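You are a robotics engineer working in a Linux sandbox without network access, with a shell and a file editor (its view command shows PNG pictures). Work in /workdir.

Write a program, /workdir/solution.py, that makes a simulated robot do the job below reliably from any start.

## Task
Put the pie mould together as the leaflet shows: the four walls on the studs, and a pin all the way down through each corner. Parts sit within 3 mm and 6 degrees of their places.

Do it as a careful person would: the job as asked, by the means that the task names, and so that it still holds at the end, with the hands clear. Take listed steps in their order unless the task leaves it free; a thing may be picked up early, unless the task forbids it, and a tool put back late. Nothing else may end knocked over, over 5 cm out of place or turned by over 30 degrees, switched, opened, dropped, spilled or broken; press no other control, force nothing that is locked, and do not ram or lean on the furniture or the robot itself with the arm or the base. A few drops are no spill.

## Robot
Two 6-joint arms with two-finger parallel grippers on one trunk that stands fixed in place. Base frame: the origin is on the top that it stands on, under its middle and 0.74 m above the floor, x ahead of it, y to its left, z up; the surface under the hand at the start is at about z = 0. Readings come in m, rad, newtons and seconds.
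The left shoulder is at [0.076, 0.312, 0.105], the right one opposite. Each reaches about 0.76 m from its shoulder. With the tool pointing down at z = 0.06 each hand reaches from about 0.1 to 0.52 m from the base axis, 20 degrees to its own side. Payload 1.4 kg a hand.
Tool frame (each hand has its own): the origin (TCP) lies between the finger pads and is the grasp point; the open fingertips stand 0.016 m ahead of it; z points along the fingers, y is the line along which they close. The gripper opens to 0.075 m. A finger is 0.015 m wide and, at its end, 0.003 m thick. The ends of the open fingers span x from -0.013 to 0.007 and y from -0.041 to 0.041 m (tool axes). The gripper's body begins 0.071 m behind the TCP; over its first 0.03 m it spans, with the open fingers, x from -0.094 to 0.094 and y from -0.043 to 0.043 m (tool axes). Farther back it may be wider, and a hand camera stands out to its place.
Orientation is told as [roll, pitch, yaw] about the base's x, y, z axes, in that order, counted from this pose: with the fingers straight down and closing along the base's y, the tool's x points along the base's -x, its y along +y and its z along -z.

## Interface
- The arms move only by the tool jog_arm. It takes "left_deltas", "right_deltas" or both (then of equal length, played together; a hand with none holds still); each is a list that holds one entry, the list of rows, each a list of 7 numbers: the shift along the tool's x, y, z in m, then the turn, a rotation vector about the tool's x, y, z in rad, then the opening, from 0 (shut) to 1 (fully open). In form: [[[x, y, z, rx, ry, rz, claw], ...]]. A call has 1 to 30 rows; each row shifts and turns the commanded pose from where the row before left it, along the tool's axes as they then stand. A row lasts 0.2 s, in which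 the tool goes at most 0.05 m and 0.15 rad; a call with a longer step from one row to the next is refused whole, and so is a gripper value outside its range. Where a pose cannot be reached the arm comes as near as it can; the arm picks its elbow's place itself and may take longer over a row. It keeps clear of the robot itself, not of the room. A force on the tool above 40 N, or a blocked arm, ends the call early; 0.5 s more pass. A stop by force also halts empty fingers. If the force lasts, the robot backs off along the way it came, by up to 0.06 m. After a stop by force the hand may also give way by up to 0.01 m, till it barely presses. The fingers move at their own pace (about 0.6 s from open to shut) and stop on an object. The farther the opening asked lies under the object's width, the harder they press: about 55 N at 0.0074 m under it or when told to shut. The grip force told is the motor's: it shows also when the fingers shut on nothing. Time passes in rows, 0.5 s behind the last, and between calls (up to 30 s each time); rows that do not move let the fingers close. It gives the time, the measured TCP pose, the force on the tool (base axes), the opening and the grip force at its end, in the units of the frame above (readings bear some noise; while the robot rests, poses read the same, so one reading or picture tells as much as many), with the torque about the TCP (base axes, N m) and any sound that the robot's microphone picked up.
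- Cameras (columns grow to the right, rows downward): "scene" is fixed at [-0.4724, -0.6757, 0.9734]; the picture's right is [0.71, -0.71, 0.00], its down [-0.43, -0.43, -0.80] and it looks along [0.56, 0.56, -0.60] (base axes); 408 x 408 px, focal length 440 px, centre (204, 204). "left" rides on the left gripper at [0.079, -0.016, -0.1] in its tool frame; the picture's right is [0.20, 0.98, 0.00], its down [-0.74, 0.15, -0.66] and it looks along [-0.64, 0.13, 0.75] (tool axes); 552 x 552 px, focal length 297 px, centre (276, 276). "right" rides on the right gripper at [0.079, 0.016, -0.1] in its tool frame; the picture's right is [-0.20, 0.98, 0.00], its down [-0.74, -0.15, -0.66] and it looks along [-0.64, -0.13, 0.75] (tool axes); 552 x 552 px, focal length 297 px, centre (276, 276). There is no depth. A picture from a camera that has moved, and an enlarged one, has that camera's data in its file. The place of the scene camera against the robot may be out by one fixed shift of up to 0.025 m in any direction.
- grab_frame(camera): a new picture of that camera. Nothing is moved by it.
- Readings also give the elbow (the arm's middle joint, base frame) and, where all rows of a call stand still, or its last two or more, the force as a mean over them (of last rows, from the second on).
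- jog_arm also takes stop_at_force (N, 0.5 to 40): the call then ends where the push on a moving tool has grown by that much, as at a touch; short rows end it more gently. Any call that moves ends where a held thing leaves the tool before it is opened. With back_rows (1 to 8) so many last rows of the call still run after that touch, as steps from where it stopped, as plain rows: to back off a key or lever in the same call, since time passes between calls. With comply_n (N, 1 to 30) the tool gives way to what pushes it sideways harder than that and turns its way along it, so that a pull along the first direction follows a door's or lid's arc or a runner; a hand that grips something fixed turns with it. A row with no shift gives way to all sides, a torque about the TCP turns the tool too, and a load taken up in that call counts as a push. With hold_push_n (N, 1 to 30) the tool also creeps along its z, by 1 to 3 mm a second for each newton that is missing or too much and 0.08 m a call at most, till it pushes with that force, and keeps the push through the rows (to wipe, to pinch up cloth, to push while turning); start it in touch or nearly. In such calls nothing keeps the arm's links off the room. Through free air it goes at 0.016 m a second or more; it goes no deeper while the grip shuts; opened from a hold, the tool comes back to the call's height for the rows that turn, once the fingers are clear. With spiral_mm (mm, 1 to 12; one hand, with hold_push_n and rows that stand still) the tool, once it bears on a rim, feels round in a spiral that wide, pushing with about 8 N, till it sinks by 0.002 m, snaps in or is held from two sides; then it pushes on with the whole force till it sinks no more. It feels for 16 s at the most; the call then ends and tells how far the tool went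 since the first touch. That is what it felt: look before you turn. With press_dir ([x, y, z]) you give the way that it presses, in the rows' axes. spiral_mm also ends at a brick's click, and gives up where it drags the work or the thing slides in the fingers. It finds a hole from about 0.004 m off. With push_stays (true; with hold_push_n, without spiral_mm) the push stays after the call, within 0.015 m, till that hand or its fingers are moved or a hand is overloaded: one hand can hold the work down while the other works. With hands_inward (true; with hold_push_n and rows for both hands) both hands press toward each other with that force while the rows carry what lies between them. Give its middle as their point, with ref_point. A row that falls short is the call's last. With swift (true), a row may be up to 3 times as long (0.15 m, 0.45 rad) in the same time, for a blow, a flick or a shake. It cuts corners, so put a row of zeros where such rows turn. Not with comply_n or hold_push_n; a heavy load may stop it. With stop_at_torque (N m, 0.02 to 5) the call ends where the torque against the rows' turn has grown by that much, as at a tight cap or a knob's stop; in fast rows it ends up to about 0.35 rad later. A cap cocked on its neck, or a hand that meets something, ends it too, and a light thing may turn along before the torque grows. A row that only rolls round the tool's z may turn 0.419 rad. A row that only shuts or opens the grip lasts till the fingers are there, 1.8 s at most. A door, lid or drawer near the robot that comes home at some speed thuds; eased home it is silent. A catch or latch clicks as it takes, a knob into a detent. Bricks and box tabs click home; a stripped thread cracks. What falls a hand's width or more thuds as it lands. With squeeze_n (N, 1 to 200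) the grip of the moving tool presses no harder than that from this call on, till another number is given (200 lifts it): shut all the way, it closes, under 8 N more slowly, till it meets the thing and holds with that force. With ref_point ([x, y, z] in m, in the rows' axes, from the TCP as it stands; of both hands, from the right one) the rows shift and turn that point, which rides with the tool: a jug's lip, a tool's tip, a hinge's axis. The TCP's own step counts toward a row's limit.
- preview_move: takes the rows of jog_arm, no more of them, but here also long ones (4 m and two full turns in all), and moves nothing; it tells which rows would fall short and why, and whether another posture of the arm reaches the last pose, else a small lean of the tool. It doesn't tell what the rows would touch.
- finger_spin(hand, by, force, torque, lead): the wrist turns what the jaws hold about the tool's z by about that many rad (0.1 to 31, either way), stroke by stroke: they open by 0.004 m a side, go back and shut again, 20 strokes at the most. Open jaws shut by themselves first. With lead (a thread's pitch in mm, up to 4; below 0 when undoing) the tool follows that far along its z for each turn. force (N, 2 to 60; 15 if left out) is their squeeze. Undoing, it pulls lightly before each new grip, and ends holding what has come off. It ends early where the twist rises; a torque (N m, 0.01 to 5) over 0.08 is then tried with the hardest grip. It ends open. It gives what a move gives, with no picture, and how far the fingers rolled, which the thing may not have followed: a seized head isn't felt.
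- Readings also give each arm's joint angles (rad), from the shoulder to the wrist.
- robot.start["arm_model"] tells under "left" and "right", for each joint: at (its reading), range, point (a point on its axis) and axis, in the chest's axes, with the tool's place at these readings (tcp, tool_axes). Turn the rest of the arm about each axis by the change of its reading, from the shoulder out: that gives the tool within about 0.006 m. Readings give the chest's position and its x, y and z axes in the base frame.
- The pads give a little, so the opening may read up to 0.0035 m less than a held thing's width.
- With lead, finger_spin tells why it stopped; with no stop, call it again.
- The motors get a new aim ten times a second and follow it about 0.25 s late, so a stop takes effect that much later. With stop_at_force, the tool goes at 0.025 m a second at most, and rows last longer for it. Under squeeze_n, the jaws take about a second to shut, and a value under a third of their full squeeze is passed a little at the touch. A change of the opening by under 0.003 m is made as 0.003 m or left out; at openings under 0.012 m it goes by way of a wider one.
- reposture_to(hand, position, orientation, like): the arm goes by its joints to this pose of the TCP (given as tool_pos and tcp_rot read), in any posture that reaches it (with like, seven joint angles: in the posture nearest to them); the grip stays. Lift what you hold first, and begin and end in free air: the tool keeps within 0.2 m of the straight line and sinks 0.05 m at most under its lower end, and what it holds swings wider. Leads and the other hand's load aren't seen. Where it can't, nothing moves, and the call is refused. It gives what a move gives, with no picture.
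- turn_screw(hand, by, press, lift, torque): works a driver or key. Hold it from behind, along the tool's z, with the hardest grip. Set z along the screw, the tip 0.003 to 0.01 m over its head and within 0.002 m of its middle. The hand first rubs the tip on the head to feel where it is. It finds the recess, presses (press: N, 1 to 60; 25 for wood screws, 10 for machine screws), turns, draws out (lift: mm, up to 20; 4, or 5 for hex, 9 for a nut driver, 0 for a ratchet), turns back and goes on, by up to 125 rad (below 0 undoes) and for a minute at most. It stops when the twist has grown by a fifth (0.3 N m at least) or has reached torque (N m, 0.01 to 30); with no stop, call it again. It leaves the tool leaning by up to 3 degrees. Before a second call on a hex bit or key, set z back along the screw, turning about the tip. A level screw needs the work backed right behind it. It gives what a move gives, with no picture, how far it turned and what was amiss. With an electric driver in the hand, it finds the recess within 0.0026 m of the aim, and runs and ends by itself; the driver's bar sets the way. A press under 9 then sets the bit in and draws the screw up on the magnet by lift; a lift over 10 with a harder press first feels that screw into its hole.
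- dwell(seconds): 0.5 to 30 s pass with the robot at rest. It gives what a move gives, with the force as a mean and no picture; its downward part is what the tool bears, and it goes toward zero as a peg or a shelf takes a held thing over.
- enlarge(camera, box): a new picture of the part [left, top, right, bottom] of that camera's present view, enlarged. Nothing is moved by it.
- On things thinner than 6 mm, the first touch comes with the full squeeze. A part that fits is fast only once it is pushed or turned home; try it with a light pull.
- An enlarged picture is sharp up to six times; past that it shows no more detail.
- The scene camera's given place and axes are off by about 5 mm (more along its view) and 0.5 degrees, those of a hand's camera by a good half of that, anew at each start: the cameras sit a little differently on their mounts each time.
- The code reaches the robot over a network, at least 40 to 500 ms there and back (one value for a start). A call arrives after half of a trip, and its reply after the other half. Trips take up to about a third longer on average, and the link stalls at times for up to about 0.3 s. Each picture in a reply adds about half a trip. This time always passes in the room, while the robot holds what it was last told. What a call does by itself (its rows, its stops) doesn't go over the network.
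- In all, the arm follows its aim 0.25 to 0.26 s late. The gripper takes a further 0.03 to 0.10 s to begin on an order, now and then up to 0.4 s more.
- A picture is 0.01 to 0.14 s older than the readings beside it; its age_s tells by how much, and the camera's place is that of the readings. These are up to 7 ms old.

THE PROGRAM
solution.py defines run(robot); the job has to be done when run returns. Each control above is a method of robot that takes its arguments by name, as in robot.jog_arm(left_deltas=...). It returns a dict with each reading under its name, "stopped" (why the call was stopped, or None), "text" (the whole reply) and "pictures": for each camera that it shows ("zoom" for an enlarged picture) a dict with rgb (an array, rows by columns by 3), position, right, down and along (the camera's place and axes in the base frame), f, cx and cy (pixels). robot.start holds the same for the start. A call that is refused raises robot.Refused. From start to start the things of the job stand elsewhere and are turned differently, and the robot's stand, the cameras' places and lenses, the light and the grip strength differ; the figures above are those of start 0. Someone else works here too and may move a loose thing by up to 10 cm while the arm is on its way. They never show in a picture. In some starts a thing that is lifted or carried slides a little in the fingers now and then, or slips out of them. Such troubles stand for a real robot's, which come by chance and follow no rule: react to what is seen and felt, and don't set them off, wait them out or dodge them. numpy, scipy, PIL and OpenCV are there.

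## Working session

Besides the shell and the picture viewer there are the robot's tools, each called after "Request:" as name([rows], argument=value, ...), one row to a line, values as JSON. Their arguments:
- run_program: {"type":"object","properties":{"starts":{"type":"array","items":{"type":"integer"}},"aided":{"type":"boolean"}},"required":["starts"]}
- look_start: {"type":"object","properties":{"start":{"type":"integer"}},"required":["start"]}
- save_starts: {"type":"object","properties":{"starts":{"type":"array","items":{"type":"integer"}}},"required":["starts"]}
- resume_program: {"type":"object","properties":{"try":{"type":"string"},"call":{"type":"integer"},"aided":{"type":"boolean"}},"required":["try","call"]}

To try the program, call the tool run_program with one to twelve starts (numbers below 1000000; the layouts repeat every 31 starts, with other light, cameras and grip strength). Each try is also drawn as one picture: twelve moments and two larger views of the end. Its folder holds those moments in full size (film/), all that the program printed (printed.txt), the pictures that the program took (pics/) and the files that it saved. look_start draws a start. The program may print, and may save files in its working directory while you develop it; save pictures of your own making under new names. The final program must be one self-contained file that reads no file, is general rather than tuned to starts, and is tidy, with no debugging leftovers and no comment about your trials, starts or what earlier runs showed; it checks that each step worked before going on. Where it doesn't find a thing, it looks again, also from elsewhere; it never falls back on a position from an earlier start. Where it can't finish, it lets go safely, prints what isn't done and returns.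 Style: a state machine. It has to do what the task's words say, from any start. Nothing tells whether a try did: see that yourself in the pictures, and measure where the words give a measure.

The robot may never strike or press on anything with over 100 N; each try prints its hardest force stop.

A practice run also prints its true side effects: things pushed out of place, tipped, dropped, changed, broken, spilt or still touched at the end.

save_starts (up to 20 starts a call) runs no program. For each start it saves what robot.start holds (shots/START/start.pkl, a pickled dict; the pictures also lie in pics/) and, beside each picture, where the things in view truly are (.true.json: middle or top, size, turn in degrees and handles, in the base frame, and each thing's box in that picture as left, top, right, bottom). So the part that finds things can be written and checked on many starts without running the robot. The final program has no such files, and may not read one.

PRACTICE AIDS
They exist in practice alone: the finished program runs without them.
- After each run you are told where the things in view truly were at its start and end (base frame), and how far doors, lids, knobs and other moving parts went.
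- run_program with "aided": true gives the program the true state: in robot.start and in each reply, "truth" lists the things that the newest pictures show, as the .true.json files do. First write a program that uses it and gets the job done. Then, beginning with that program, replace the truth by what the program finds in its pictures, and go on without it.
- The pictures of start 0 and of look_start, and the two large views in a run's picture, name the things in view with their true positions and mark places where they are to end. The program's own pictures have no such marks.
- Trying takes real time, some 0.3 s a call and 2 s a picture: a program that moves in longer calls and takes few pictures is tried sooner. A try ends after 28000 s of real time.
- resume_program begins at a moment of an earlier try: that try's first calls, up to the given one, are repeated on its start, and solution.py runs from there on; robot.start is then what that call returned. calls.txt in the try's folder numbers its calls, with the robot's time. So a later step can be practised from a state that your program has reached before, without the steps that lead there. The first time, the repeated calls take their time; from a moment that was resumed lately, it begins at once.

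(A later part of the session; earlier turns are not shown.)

Request:
run_program(starts=[95,99,100,101], aided=true)

```text
start 95: the program ran to its end; ended at 905 s after 425 calls; force stops 0; side effects: none; picture: runs/030_start95/film.png
truly, at the start (base frame, m): mould floor middle [0.323, 0.038, 0.009], turned 163.0 degrees; long mould wall middle [0.398, 0.336, 0.043], turned -90.0 degrees; short mould wall middle [0.428, 0.173, 0.031], turned 176.0 degrees; long mould wall middle [0.218, -0.255, 0.043], turned 98.0 degrees; short mould wall middle [0.402, -0.09, 0.007], turned -156.0 degrees; mould pin middle [0.286, -0.341, 0.051], turned -75.0 degrees; mould pin middle [0.26, -0.4, 0.051], turned -75.0 degrees; dark mould parts board middle [0.316, -0.298, 0.021], turned -75.0 degrees; pale mould parts board middle [0.31, 0.325, 0.021], turned -90.0 degrees; mould leaflet middle [0.609, 0.341, 0.133], turned -92.0 degrees; press leaflet middle [0.135, -0.369, -0.179], turned 180.0 degrees
truly, at the end (base frame, m): mould floor middle [0.323, 0.038, 0.009], turned 163.0 degrees; long mould wall middle [0.309, -0.004, 0.037], turned -17.0 degrees; short mould wall middle [0.417, 0.008, 0.037], turned 72.0 degrees; mould pin middle [0.24, 0.109, 0.053], turned 162.0 degrees; mould pin middle [0.215, 0.027, 0.053], turned 163.0 degrees; long mould wall middle [0.335, 0.081, 0.037], turned 162.0 degrees; short mould wall middle [0.226, 0.068, 0.037], turned -107.0 degrees; mould pin middle [0.429, 0.049, 0.053], turned -18.0 degrees; mould pin middle [0.403, -0.032, 0.053], turned -18.0 degrees; pale mould parts board middle [0.31, 0.325, 0.021], turned -90.0 degrees; dark mould parts board middle [0.316, -0.298, 0.021], turned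 -76.0 degrees; press leaflet middle [0.135, -0.369, -0.179], turned 180.0 degrees
Setback in line_up: INJECTED carry: the held thing left the tool.
Setback in recover: the pin is not where it was.
The pie mould is put together.

start 99: the program ran to its end; ended at 2150 s after 865 calls; force stops 0; side effects: none; picture: runs/030_start99/film.png
truly, at the start (base frame, m): mould floor middle [0.323, 0.16, 0.009], turned -1.0 degrees; long mould wall middle [0.287, 0.649, 0.04], turned 89.0 degrees; short mould wall middle [0.233, 0.429, 0.043], turned 137.0 degrees; mould pin middle [0.284, 0.511, 0.051], turned -92.0 degrees; mould pin middle [0.246, 0.563, 0.051], turned -92.0 degrees; long mould wall middle [0.247, -0.204, 0.043], turned 97.0 degrees; short mould wall middle [0.369, -0.193, 0.043], turned -3.0 degrees; pale mould parts board middle [0.322, 0.474, 0.021], turned -92.0 degrees; dark mould parts board middle [0.242, -0.123, 0.021], turned -90.0 degrees; mould leaflet middle [0.61, 0.482, 0.133], turned -89.0 degrees
truly, at the end (base frame, m): mould floor middle [0.323, 0.16, 0.009], turned -1.0 degrees; long mould wall middle [0.323, 0.115, 0.037], turned -1.0 degrees; short mould wall middle [0.423, 0.158, 0.037], turned 90.0 degrees; mould pin middle [0.225, 0.204, 0.054], turned -84.0 degrees; mould pin middle [0.226, 0.118, 0.054], turned -157.0 degrees; long mould wall middle [0.324, 0.204, 0.037], turned 179.0 degrees; short mould wall middle [0.223, 0.161, 0.037], turned -89.0 degrees; mould pin middle [0.422, 0.201, 0.053], turned 30.0 degrees; mould pin middle [0.422, 0.115, 0.053], turned -1.0 degrees; pale mould parts board middle [0.322, 0.474, 0.021], turned -92.0 degrees; dark mould parts board middle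 [0.242, -0.123, 0.021], turned -90.0 degrees
Setback in fetch: INJECTED lift: the held thing left the tool.
Setback in line_up: INJECTED hover: the held thing left the tool.
Setback in recover: the pin is not where it was.
Setback in lower: the pin does not go down.
Setback in lower: the pin has missed the hole.
Setback in lower: the pin has missed the hole.
Setback in lower: the pin has missed the hole.
Setback in lower: the pin does not go down.
Setback in choose: a pin is not to be seen.
Setback in choose: a pin is not to be seen.
Setback in choose: a pin is not to be seen.
Setback in choose: a pin is not to be seen.
Setback in fetch: the pin is not where it was.
Setback in fetch: the fingers missed the pin.
Setback in fetch: the pin lies where no hand can get at it.
Setback in fetch: the pin is not where it was.
Setback in fetch: the pin has moved.
Setback in fetch: the fingers missed the pin.
Setback in fetch: the fingers missed the pin.
Setback in fetch: the fingers missed the pin.
Setback in fetch: the pin is not where it was.
Setback in fetch: the pin is not where it was.
Setback in fetch: the fingers missed the pin.
Setback in fetch: the fingers missed the pin.
Setback in fetch: the fingers missed the pin.
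Not in place: 1 of 4 pins
Rings that lie otherwise than in the leaflet: 1

start 100: the program ran to its end; ended at 849 s after 385 calls; force stops 0; side effects: none; picture: runs/030_start100/film.png
truly, at the start (base frame, m): mould floor middle [0.313, 0.062, 0.009], turned -139.0 degrees; long mould wall middle [0.294, 0.495, 0.043], turned 102.0 degrees; short mould wall middle [0.266, 0.247, 0.043], turned 148.0 degrees; mould pin middle [0.256, 0.402, 0.051], turned -82.0 degrees; mould pin middle [0.209, 0.446, 0.051], turned -82.0 degrees; long mould wall middle [0.376, -0.207, 0.043], turned 85.0 degrees; short mould wall middle [0.247, -0.242, 0.043], turned 10.0 degrees; mould pin middle [0.337, -0.246, 0.051], turned -94.0 degrees; dark mould parts board middle [0.379, -0.214, 0.021], turned -94.0 degrees; pale mould parts board middle [0.3, 0.372, 0.021], turned -82.0 degrees; mould leaflet middle [0.605, 0.424, 0.133], turned -90.0 degrees; press leaflet middle [0.135, -0.319, -0.179], turned 180.0 degrees
truly, at the end (base frame, m): mould floor middle [0.313, 0.062, 0.009], turned -139.0 degrees; long mould wall middle [0.284, 0.096, 0.037], turned -139.0 degrees; short mould wall middle [0.389, 0.128, 0.037], turned 130.0 degrees; mould pin middle [0.415, 0.094, 0.053], turned -139.0 degrees; mould pin middle [0.36, 0.16, 0.053], turned -140.0 degrees; long mould wall middle [0.342, 0.028, 0.037], turned 41.0 degrees; short mould wall middle [0.238, -0.003, 0.037], turned -50.0 degrees; mould pin middle [0.211, 0.031, 0.053], turned -139.0 degrees; mould pin middle [0.267, -0.035, 0.053], turned -139.0 degrees; pale mould parts board middle [0.3, 0.372, 0.021], turned -82.0 degrees; dark mould parts board middle [0.379, -0.214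, 0.021], turned -94.0 degrees; mould leaflet middle [0.605, 0.424, 0.133], turned -90.0 degrees; press leaflet middle [0.135, -0.319, -0.179], turned 180.0 degrees
truly, parts that move: blue gift box right front ear turns from 90 (shut) to 0 (open) degrees: -0 at the start, -0 to -0 on the way, -0 at the end
Setback in fetch: INJECTED lift: the held thing left the tool.
Setback in recover: the short wall is not where it was.
Setback in line_up: INJECTED carry: the held thing left the tool.
Setback in recover: the pin is not where it was.
The pie mould is put together.

start 101: the program ran to its end; ended at 1446 s after 647 calls; force stops 0; side effects: none; picture: runs/030_start101/film.png
truly, at the start (base frame, m): mould floor middle [0.256, 0.079, 0.009], turned 112.0 degrees; long mould wall middle [0.357, 0.447, 0.043], turned -107.0 degrees; short mould wall middle [0.4, 0.166, 0.031], turned 80.0 degrees; mould pin middle [0.278, 0.405, 0.051], turned -88.0 degrees; mould pin middle [0.236, 0.453, 0.051], turned -88.0 degrees; long mould wall middle [0.372, -0.337, 0.043], turned -164.0 degrees; short mould wall middle [0.207, -0.119, 0.043], turned -79.0 degrees; mould pin middle [0.252, -0.295, 0.051], turned -95.0 degrees; dark mould parts board middle [0.339, -0.218, 0.021], turned -95.0 degrees; pale mould parts board middle [0.319, 0.37, 0.021], turned -88.0 degrees; mould leaflet middle [0.631, 0.403, 0.133], turned -84.0 degrees
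truly, at the end (base frame, m): mould floor middle [0.256, 0.079, 0.009], turned 112.0 degrees; long mould wall middle [0.298, 0.095, 0.037], turned 112.0 degrees; short mould wall middle [0.358, 0.174, 0.01], turned -93.0 degrees; long mould wall middle [0.269, 0.047, 0.052], turned -70.0 degrees; short mould wall middle [0.297, -0.022, 0.038], turned 23.0 degrees; mould pin middle [0.296, -0.249, 0.051], turned -95.0 degrees; mould pin middle [0.252, -0.295, 0.051], turned -95.0 degrees; pale mould parts board middle [0.319, 0.37, 0.021], turned -88.0 degrees; dark mould parts board middle [0.339, -0.218, 0.021], turned -95.0 degrees
Setback in line_up: INJECTED hover: the held thing left the tool.
Setback in recover: the long wall is not where it was.
Setback in line_up: INJECTED carry: the held thing left the tool.
Setback in recover: the short wall is not where it was.
Setback in line_up: the right hand does not get down.
Setback in line_up: the mould floor is not where it should be.
Setback in lower: the short wall does not go down.
Setback in lower: the short wall does not go down.
Setback in line_up: the left hand does not get down.
Setback in line_up: the mould floor is not where it should be.
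Setback in choose: a short wall is not to be seen.
Setback in inspect: the long wall does not sit in its place.
Setback in line_up: the left hand does not get down.
Setback in line_up: the left hand does not get down.
Setback in set_aside: the left arm has no free way.
Setback in set_aside: the left arm has no free way.
Setback in set_aside: the left arm has no free way.
Setback in set_aside: the left arm has no free way.
Setback in fetch: the short wall is not where it was.
Setback in fetch: stopped in row 5 (left hand): the held thing left the tool; the commanded pose is now the measured one.
Setback in recover: the short wall is not where it was.
Setback in line_up: the right hand does not get down.
Setback in line_up: the right hand does not get down.
Setback in set_aside: there is no room to put the long wall down.
Setback in set_aside: there is no room to put the long wall down.
Setback in give_up: there is no room to put the long wall down.
Not in place: 1 of 2 long walls, 1 of 2 short walls, 4 of 4 pins
```

```bash
cd /workdir; grep -n -E "INJECT|PRINT|SURVEY|FETCH|LINE_UP|LOWER|CHECK|SET_ASIDE|HAND_OVER|TURN_RING|found pin" runs/030_start99/log.txt | cut -c1-170 | head -120
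```

```text
1:   0.0 INJECT {('short wall', 0): 'lift', ('pin', 1): 'hover'}
2:   0.0 SURVEY
11:  35.6    found pin8 [ 0.198 -0.158  0.05 ] yaw 89 tilt 0 None on parts board1
12:  35.6    found pin9 [ 0.158 -0.209  0.05 ] yaw 92 tilt 0 None on parts board1
13:  35.6    found pin10 [0.278 0.514 0.051] yaw 86 tilt -0 None on parts board2
14:  35.6    found pin11 [0.24  0.566 0.051] yaw 87 tilt -0 None on parts board2
15:  35.6 FETCH long6 left slot 1 cost 0.5 grip[4.1 0.4 52.5 178.5 0.0 -23.5] 0.034
26:  80.8 LINE_UP long6 left slot 1 cost 0.5 grip[4.1 0.4 52.5 178.5 0.0 -23.5] 0.034
41: 105.2 LOWER
50: 116.3 CHECK
53: 116.3 FETCH long4 left slot 0 cost 1.0 grip[-8.0 0.4 53.5 0.0 150.0 0.0] 0.034
68: 141.8 LINE_UP long4 left slot 0 cost 1.0 grip[-8.0 0.4 53.5 0.0 150.0 0.0] 0.034
87: 166.8 LOWER
96: 177.6 CHECK
103: 187.4 FETCH short7 left slot 1 cost 1.0 grip[-4.1 0.4 52.5 0.0 165.0 0.0] 0.034
114: 211.4    STOP INJECTED lift: the held thing left the tool
115: 211.4 PRINT Setback in fetch: INJECTED lift: the held thing left the tool.
118: 211.4 LINE_UP short7 left slot 1 cost 1.0 grip[-4.1 0.4 52.5 0.0 165.0 0.0] 0.034
144: 244.2 LOWER
153: 256.6 CHECK
156: 256.6 FETCH short5 left slot 0 cost 2.0 grip[4.3 0.4 55.1 166.3 0.0 -68.9] 0.034
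169: 284.2 LINE_UP short5 left slot 0 cost 1.9 grip[-2.7 0.4 55.1 166.3 0.0 -68.9] 0.034
193: 314.8 LOWER
202: 327.2 CHECK
205: 327.2 FETCH pin11 left slot 0 cost 1.2 grip[-4.6 0.0 8.3 0.0 165.0 0.0] 0.026
221: 361.1 LINE_UP pin11 left slot 0 cost 1.3 grip[-4.6 0.0 8.3 0.0 165.0 0.0] 0.026
258: 391.6 LOWER
268: 407.3 CHECK
271: 407.3 FETCH pin10 left slot 1 cost 1.3 grip[-4.6 0.0 8.3 0.0 165.0 0.0] 0.026
286: 437.1 LINE_UP pin10 left slot 1 cost 1.3 grip[-4.6 0.0 8.3 0.0 165.0 0.0] 0.026
292: 446.6    STOP INJECTED hover: the held thing left the tool
293: 446.6 PRINT Setback in line_up: INJECTED hover: the held thing left the tool.
295: 446.6 PRINT Setback in recover: the pin is not where it was.
297: 446.6 SURVEY
307: 484.0    found pin8 [ 0.199 -0.157  0.05 ] yaw 89 tilt 0 None on parts board1
308: 484.0    found pin9 [ 0.159 -0.208  0.05 ] yaw 92 tilt 0 None on parts board1
309: 484.0    found pin11 [0.22  0.121 0.054] yaw -1 tilt -0 0 on floor0
318: 517.2 SURVEY
328: 555.0    found pin8 [ 0.198 -0.157  0.05 ] yaw 89 tilt 0 None on parts board1
329: 555.0    found pin9 [ 0.159 -0.208  0.05 ] yaw 92 tilt 0 None on parts board1
330: 555.0    found pin11 [0.219 0.121 0.054] yaw -1 tilt -0 0 on floor0
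343: 596.4 FETCH pin8 left slot 3 cost 1.6 grip[6.4 0.0 7.6 173.9 0.0 -46.6] 0.026
360: 633.6 LINE_UP pin8 left slot 1 cost 1.6 grip[6.4 0.0 7.6 173.9 0.0 -46.6] 0.026
393: 664.4 LOWER
395: 671.6 PRINT Setback in lower: the pin does not go down.
400: 678.6 LINE_UP pin8 left slot 1 cost 1.6 grip[6.4 0.0 7.6 173.9 0.0 -46.6] 0.026
463: 726.3 LOWER
469: 733.8 PRINT Setback in lower: the pin has missed the hole.
474: 745.8 LINE_UP pin8 left slot 1 cost 1.6 grip[6.4 0.0 7.6 173.9 0.0 -46.6] 0.026
520: 777.9 LOWER
526: 784.3 PRINT Setback in lower: the pin has missed the hole.
531: 796.5 LINE_UP pin8 left slot 1 cost 1.6 grip[6.4 0.0 7.6 173.9 0.0 -46.6] 0.026
570: 825.1 LOWER
576: 832.4 PRINT Setback in lower: the pin has missed the hole.
580: 843.9 SET_ASIDE pin8 left slot 1 cost 1.6 grip[6.4 0.0 7.6 173.9 0.0 -46.6] 0.026
597: 876.8 FETCH pin8 left slot 1 cost 1.7 grip[4.6 0.0 8.3 178.5 0.0 -23.5] 0.026
614: 913.2 LINE_UP pin8 left slot 1 cost 1.6 grip[4.6 0.0 8.3 178.5 0.0 -23.5] 0.026
643: 939.0 LOWER
645: 946.2 PRINT Setback in lower: the pin does not go down.
650: 953.5 LINE_UP pin8 left slot 3 cost 1.6 grip[4.6 0.0 8.3 178.5 0.0 -23.5] 0.026
670: 972.7 LOWER
680: 989.2 CHECK
683: 989.2 FETCH pin9 left slot 2 cost 1.9 grip[7.8 0.0 6.5 166.3 0.0 -68.9] 0.026
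702:1026.1 LINE_UP pin9 left slot 2 cost 1.9 grip[7.8 0.0 6.5 166.3 0.0 -68.9] 0.026
721:1045.3 LOWER
731:1062.8 CHECK
734:1062.8 PRINT Setback in choose: a pin is not to be seen.
736:1062.8 SURVEY
747:1104.8    found pin8 [0.418 0.205 0.053] yaw -151 tilt 0 3 on floor0
748:1104.8    found pin9 [0.417 0.119 0.054] yaw 179 tilt 0 2 on floor0
749:1104.8    found pin11 [0.22  0.121 0.054] yaw -1 tilt -0 0 on floor0
765:1149.5 PRINT Setback in choose: a pin is not to be seen.
767:1149.5 SURVEY
777:1186.6    found pin8 [0.418 0.205 0.053] yaw -151 tilt 0 3 on floor0
778:1186.6    found pin9 [0.416 0.119 0.054] yaw 179 tilt 0 2 on floor0
779:1186.6    found pin11 [0.219 0.121 0.054] yaw -1 tilt -0 0 on floor0
790:1219.6 PRINT Setback in choose: a pin is not to be seen.
792:1219.6 SURVEY
802:1257.5    found pin8 [0.418 0.205 0.053] yaw -151 tilt 0 3 on floor0
803:1257.5    found pin9 [0.416 0.119 0.054] yaw 179 tilt 0 2 on floor0
804:1257.5    found pin11 [0.219 0.121 0.054] yaw -1 tilt -0 0 on floor0
815:1290.5 PRINT Setback in choose: a pin is not to be seen.
817:1290.5 SURVEY
827:1327.6    found pin8 [0.417 0.205 0.053] yaw -151 tilt 0 3 on floor0
828:1327.6    found pin9 [0.416 0.119 0.054] yaw 179 tilt 0 2 on floor0
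829:1327.6    found pin11 [0.219 0.121 0.054] yaw -1 tilt -0 0 on floor0
830:1327.6    found pin12 [0.2   0.171 0.009] yaw 5 tilt 103 None on None
841:1360.6 FETCH pin12 right slot 1 cost 15.1 grip[0.0 15.5 -27.0 69.3 -69.3 69.3] 0.014
849:1382.2 PRINT Setback in fetch: the pin is not where it was.
851:1382.2 SURVEY
861:1422.8    found pin8 [0.417 0.205 0.053] yaw -151 tilt 0 3 on floor0
862:1422.8    found pin9 [0.416 0.119 0.054] yaw 179 tilt 0 2 on floor0
863:1422.8    found pin11 [0.219 0.121 0.054] yaw -1 tilt -0 0 on floor0
864:1422.8    found pin13 [0.203 0.169 0.009] yaw 5 tilt 108 None on None
875:1456.0 FETCH pin13 right slot 1 cost 14.9 grip[0.0 15.5 -27.0 69.3 -69.3 69.3] 0.014
891:1491.5 PRINT Setback in fetch: the fingers missed the pin.
893:1491.5 FETCH pin13 right slot 1 cost 16.2 grip[0.0 15.5 -27.0 69.3 -69.3 69.3] 0.014
900:1506.5 PRINT Setback in fetch: the pin lies where no hand can get at it.
902:1506.5 SURVEY
912:1548.1    found pin8 [0.417 0.205 0.053] yaw -151 tilt 0 3 on floor0
913:1548.1    found pin9 [0.416 0.119 0.054] yaw 179 tilt 0 2 on floor0
914:1548.1    found pin11 [0.219 0.122 0.054] yaw -1 tilt -0 0 on floor0
915:1548.1    found pin14 [0.203 0.165 0.007] yaw 5 tilt 104 None on None
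926:1580.9 FETCH pin14 right slot 1 cost 16.3 grip[0.0 15.5 -27.0 69.3 -69.3 69.3] 0.014
934:1600.6 PRINT Setback in fetch: the pin is not where it was.
936:1600.6 SURVEY
946:1642.7    found pin8 [0.417 0.205 0.053] yaw -151 tilt 0 3 on floor0
947:1642.7    found pin9 [0.416 0.119 0.054] yaw 179 tilt 0 2 on floor0
948:1642.7    found pin11 [0.219 0.122 0.054] yaw -1 tilt -0 0 on floor0
949:1642.7    found pin15 [0.204 0.162 0.009] yaw 6 tilt 105 None on None
960:1676.1 FETCH pin15 right slot 1 cost 16.3 grip[0.0 15.5 -40.0 69.3 -69.3 69.3] 0.014
969:1700.2 PRINT Setback in fetch: the pin has moved.
971:1700.2 FETCH pin15 right slot 1 cost 15.8 grip[0.0 15.5 -40.0 69.3 -69.3 69.3] 0.014
983:1723.0 PRINT Setback in fetch: the fingers missed the pin.
985:1723.0 FETCH pin15 right slot 1 cost 16.6 grip[0.0 15.5 -40.0 69.3 -69.3 69.3] 0.014
1000:1751.7 PRINT Setback in fetch: the fingers missed the pin.
1002:1751.7 FETCH pin15 right slot 1 cost 17.4 grip[0.0 15.5 -40.0 69.3 -69.3 69.3] 0.014
1018:1781.8 PRINT Setback in fetch: the fingers missed the pin.
1020:1781.8 FETCH pin15 right slot 1 cost 18.1 grip[0.0 15.5 -40.0 69.3 -69.3 69.3] 0.014
1027:1795.5 PRINT Setback in fetch: the pin is not where it was.
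```

View /workdir/runs/030_start99/film.png

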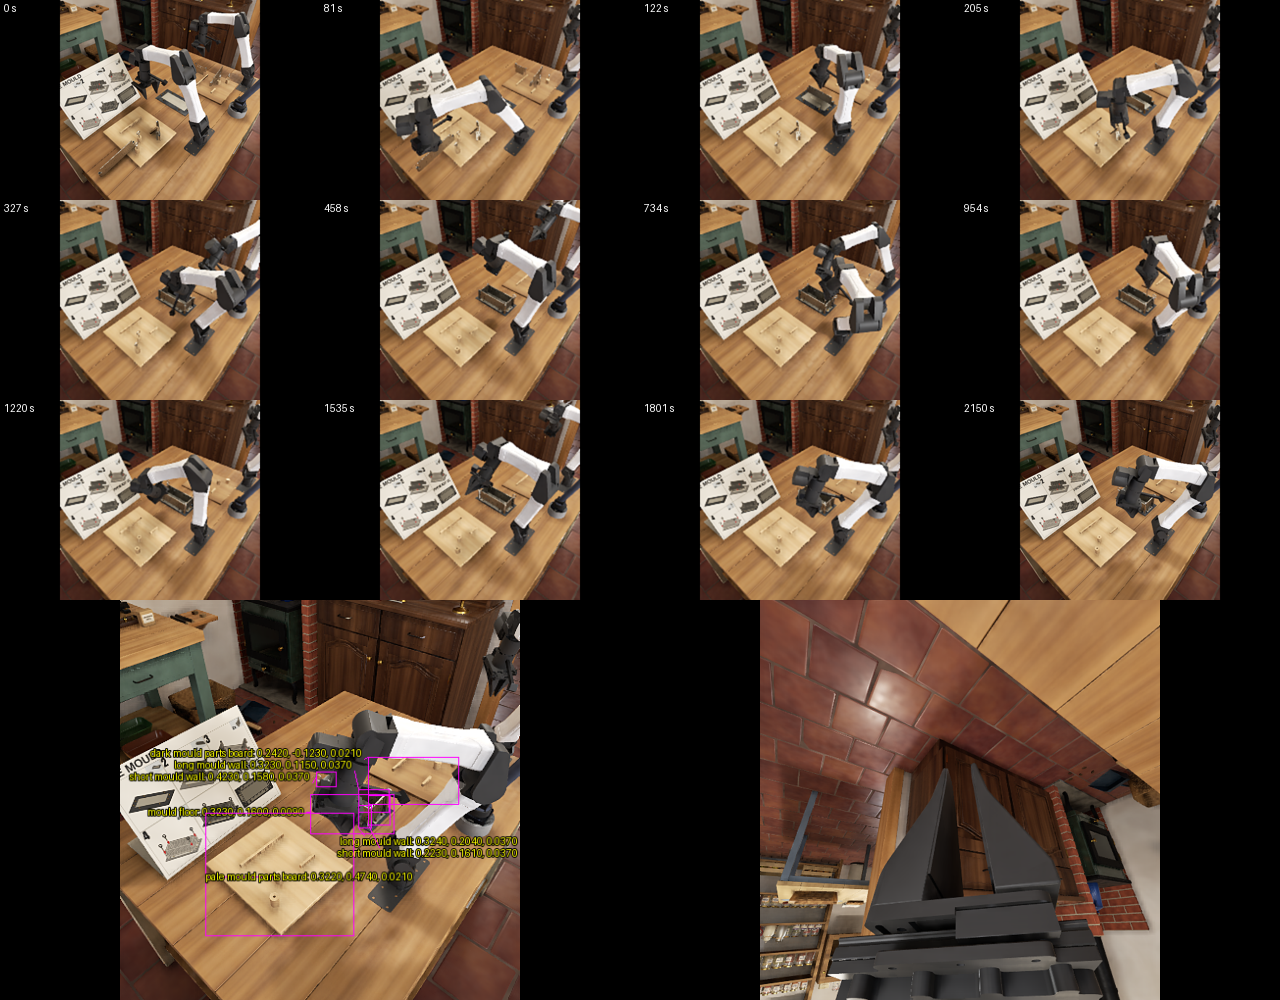

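```bash
cd /workdir; grep -n -E "INJECT|PRINT|SURVEY|FETCH|LINE_UP|LOWER|CHECK|SET_ASIDE|HAND_OVER|TURN_RING|found (long|short)|sits" runs/030_start101/log.txt | cut -c1-150 | head -70; cat dev/ov.py dev/lib.py
```

```text
1:   0.0 INJECT {('long wall', 1): 'hover', ('short wall', 0): 'carry', ('pin', 0): 'hover'}
2:   0.0 SURVEY
7:  31.4    found long4 [ 0.373 -0.342  0.043] yaw 16 tilt -0 None on None
8:  31.4    found long5 [0.358 0.446 0.045] yaw 73 tilt -0 None on None
9:  31.4    found short6 [ 0.207 -0.122  0.043] yaw 101 tilt -1 None on None
10:  31.4    found short7 [0.403 0.164 0.032] yaw -100 tilt 0 None on None
15:  31.4 FETCH long4 right slot 1 cost 0.5 grip[-4.1 0.4 52.5 0.0 165.0 0.0] 0.034
26:  76.3 LINE_UP long4 right slot 1 cost 0.5 grip[-4.1 0.4 52.5 0.0 165.0 0.0] 0.034
47: 104.6 LOWER
56: 113.8 CHECK
58: 113.8    sits v24 long4 True q0.58 n110 d[0.8 0.1 -0.1 0.1 -0.1 -0.0] spin 180
59: 113.8 FETCH long5 left slot 0 cost 0.6 grip[-4.1 0.4 52.5 0.0 165.0 0.0] 0.034
71: 136.8 LINE_UP long5 left slot 0 cost 0.6 grip[-4.1 0.4 52.5 0.0 165.0 0.0] 0.034
75: 149.2    STOP INJECTED hover: the held thing left the tool
76: 149.2 PRINT Setback in line_up: INJECTED hover: the held thing left the tool.
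78: 149.2 PRINT Setback in recover: the long wall is not where it was.
80: 149.2 SURVEY
86: 183.3    found long4 [0.215 0.061 0.038] yaw 112 tilt -0 1 on floor0
87: 183.3    found short6 [ 0.207 -0.122  0.043] yaw 101 tilt -1 None on None
88: 183.3    found short7 [0.403 0.164 0.032] yaw -100 tilt 0 None on None
93: 183.3    found long12 [0.26  0.086 0.023] yaw -68 tilt 90 None on None
97: 213.3    sits v43 long4 True q0.60 n262 d[0.5 0.3 0.7 0.2 -0.1 0.1] spin 180
98: 213.3 FETCH long12 left slot 0 cost 13.4 grip[0.0 20.5 1.5 0.0 127.3 -127.3] 0.024
111: 236.7 HAND_OVER long12 left slot 0 cost 13.4 grip[0.0 20.5 1.5 0.0 127.3 -127.3] 0.024
127: 273.3 LINE_UP long12 right slot 0 cost 13.4 grip[-15.9 0.4 52.5 178.5 0.0 -23.5] 0.034
179: 326.2 LOWER
188: 336.2 CHECK
190: 336.2    sits v66 long12 True q0.50 n259 d[-0.9 0.7 1.0 -0.4 -0.0 -0.3] spin 0
191: 336.2 FETCH short7 left slot 0 cost 0.8 grip[-4.1 0.4 52.5 0.0 165.0 0.0] 0.034
204: 358.1 LINE_UP short7 left slot 0 cost 0.8 grip[-4.1 0.4 52.5 0.0 165.0 0.0] 0.034
206: 365.2    STOP INJECTED carry: the held thing left the tool
207: 365.2 PRINT Setback in line_up: INJECTED carry: the held thing left the tool.
209: 365.2 PRINT Setback in recover: the short wall is not where it was.
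211: 365.2 SURVEY
217: 398.3    found long4 [0.214 0.06  0.038] yaw 111 tilt -0 1 on floor0
218: 398.3    found short6 [ 0.207 -0.122  0.043] yaw 101 tilt -1 None on None
223: 398.3    found long12 [0.298 0.093 0.038] yaw -69 tilt 0 0 on floor0
227: 430.9    sits v84 long4 True q0.68 n249 d[0.3 -0.1 -0.5 0.2 0.6 0.0] spin 180
228: 430.9    sits v84 long12 True q0.69 n129 d[0.5 -0.3 -0.3 -0.5 -0.2 -0.3] spin 0
229: 430.9 SURVEY
235: 461.5    found long4 [0.214 0.06  0.038] yaw 111 tilt -0 1 on floor0
236: 461.5    found short6 [ 0.207 -0.122  0.043] yaw 101 tilt -1 None on None
241: 461.5    found long12 [0.298 0.093 0.038] yaw -69 tilt 0 0 on floor0
245: 495.8    sits v99 long4 False q0.26 n172 d[0.2 -0.3 0.6 0.2 -0.8 -0.1] spin 180
246: 495.8    sits v99 long12 True q0.64 n226 d[0.3 -0.1 0.0 -0.0 -0.1 -0.1] spin 0
250: 507.0    sits v100 long4 True q0.72 n263 d[0.9 -0.7 -0.2 -0.6 -0.2 0.4] spin 180
251: 507.0 FETCH short6 right slot 0 cost 1.0 grip[-8.0 0.4 53.5 0.0 150.0 0.0] 0.034
263: 525.1 LINE_UP short6 right slot 0 cost 1.1 grip[-8.0 0.4 53.5 0.0 150.0 0.0] 0.034
269: 534.7 PRINT Setback in line_up: the right hand does not get down.
273: 536.8 LINE_UP short6 right slot 0 cost 1.1 grip[-8.0 0.4 53.5 0.0 150.0 0.0] 0.034
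328: 592.4 PRINT Setback in line_up: the mould floor is not where it should be.
333: 602.2 LINE_UP short6 right slot 0 cost 1.1 grip[-8.0 0.4 53.5 0.0 150.0 0.0] 0.034
360: 636.3 LOWER
362: 641.2 PRINT Setback in lower: the short wall does not go down.
367: 649.3 LINE_UP short6 right slot 0 cost 1.1 grip[-8.0 0.4 53.5 0.0 150.0 0.0] 0.034
426: 712.9 LOWER
428: 718.5 PRINT Setback in lower: the short wall does not go down.
432: 726.0 SET_ASIDE short6 right slot 0 cost 1.1 grip[-8.0 0.4 53.5 0.0 150.0 0.0] 0.034
449: 774.8 FETCH short6 left slot 1 cost 1.0 grip[4.1 0.4 52.5 178.5 0.0 -23.5] 0.034
463: 796.7 LINE_UP short6 left slot 1 cost 1.0 grip[4.1 0.4 52.5 178.5 0.0 -23.5] 0.034
477: 820.4 PRINT Setback in line_up: the left hand does not get down.
482: 826.7 LINE_UP short6 left slot 1 cost 1.0 grip[4.1 0.4 52.5 178.5 0.0 -23.5] 0.034
503: 849.7 PRINT Setback in line_up: the mould floor is not where it should be.
508: 859.6 LINE_UP short6 left slot 1 cost 1.0 grip[4.1 0.4 52.5 178.5 0.0 -23.5] 0.034
536: 888.9 LOWER
545: 900.9 CHECK
547: 900.9    sits v168 short6 True q0.69 n264 d[-0.4 1.0 1.5 -0.2 -0.4 -0.1] spin -90
548: 900.9 PRINT Setback in choose: a short wall is not to be seen.
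550: 900.9 SURVEY
557: 937.1    found long4 [0.215 0.06  0.038] yaw 112 tilt 0 1 on floor0
exec(open('/workdir/dev/lib.py').read())
# ov.py cols run:view[r|p] ...
ims=[];lab=[];D={}
for a in sys.argv[2:]:
    r,vs=a.split(':');D=loadrun(r.replace('.','_start'))
    for x in vs.split(','):ims.append(overlay(D[int(x.rstrip('rp'))],1,'prior' if 'p' in x else 'pose','r' not in x));lab.append(r+':'+x)
mont(ims,int(sys.argv[1]),'/workdir/tmp/a.png',lab)
import sys,pickle,glob,time,json
sys.path.insert(0,'/workdir');from tools_mont import mont
for _f in sorted(glob.glob('/workdir/src/[a-y]_*.py')): exec(compile(open(_f).read(),_f,'exec'))
cv2.setNumThreads(1);np.set_printoptions(precision=4,suppress=True,linewidth=200)
def picpose(p): return pose(Rotation.from_matrix(np.c_[p['right'],p['down'],p['along']]),p['position'])
def readpose(r,h): return pose(Rotation.from_euler('xyz',r[h+'_tcp_rot']),r[h+'_tool_pos'])@TOOL_DOWN
def draw(v,items,scale=1,mask=True):
    im=v.rgb[...,::-1].copy()
    if mask: im[(v.free>0)&(cv2.erode(v.free,np.ones((3,3),np.uint8))==0)]=(255,0,255)
    im=cv2.resize(im,None,fx=scale,fy=scale,interpolation=cv2.INTER_CUBIC)
    for it in items:
        sh,T,col=it[:3];o=Outline(v,sh,T,it[3] if len(it)>3 else ())
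        for a,b in zip((o.pixels+.5)*scale-.5,o.normals):
            t=np.array([b[1],-b[0]])*1.2;cv2.line(im,tuple(((a-t)*16).astype(int).tolist()),tuple(((a+t)*16).astype(int).tolist()),col,1,cv2.LINE_AA,4)
    return im
class Replay:
    class Refused(Exception):pass
    def __init__(s,path): s.log=pickle.load(open(path,'rb'));s.start=s.log[0][2];s.i=1
    def __getattr__(s,name):
        def call(**kw):
            n,k,r=s.log[s.i];assert n==name,(n,name,s.i);s.i+=1;return r
        return call
def truths(log):
    out=[]
    for n,k,r in log:
        for t in r.get('truth') or []:
            if 'mould' in t['name'] and not any(u['name']==t['name'] and norm(np.array(u['centre'])-t['centre'])<.02 for u in out):out.append(t)
    return out
def true_pose(t):
    n=t['name'];c=np.array(t['centre']);y=t['yaw']*DEG
    if 'floor' in n:return shift(c[0],c[1],c[2]-.0085)@turn(Z,y)
    if 'board' in n:return shift(*c[:2])@turn(Z,y+np.pi/2)
    if 'pin' in n:return shift(*c)@turn(Z,y)@shift(z=.0275)
    if 'leaflet' in n:return shift(*c[:2])@turn(Z,y+np.pi/2)@shift(x=-.0965)
    return shift(*c)@turn(Z,y+np.pi)@turn(X,t.get('tilt',0)*DEG)@shift(0,-.008,-.031)
class Fake:
    def __init__(s,shape,pose):s.shape,s.pose=shape,pose
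def fakeviews(s,K={}):
    if not K:K.update(pickle.load(open('/workdir/tmp/t6.pkl','rb')))
    log=pickle.load(open(f'/workdir/runs/009_start{s}/rec.pkl','rb'));pics=[list(r['pictures'].values())[0] for n,k,r in log if n=='grab_frame'];V=[]
    for p,(T,rgb,free) in zip(pics,K[s]):
        a=Fake(None,None);a.q=0;a.camera=Fake(None,T);v=View(p,a);v.free=free;V.append(v)
    return V,truths(log)
SH=list(NAMES)
def getview(d,cam=None):
    a=Fake(None,None);a.camera=Fake(None,np.eye(4) if cam is None else cam)
    v=View(dict(rgb=cv2.imdecode(d['png'],1),f=d['f'],cx=d['c'][0],cy=d['c'][1]),a,d['state']);v.free=cv2.imdecode(d['free'],0);return v
def scr(o):return [Fake(SH[k],T) for k,T in o['screens']]
def loadrun(r):return pickle.load(open(f'/workdir/runs/{r}/dump.pkl','rb'))
def overlay(d,scale=1,which='pose',lines=True):
    v=getview(d);im=draw(v,[],scale)
    for o in d['obs'] if lines else []:
        v.pose=o['cam'];L=Outline(v,SH[o['shape']],o[which],scr(o));col=[(255,255,0),(0,255,0),(0,255,255),(0,0,255),(0,255,0),(0,255,0),(0,255,0)][o['shape']]
        for a in (L.pixels+.5)*scale-.5:cv2.circle(im,tuple((a*16).astype(int).tolist()),10,col,-1,cv2.LINE_AA,4)
    return im
```

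```bash
cd /workdir; python dev/ov.py 2 030.101:84r,99r,100r,104r && echo ok
```

```text
ok
```

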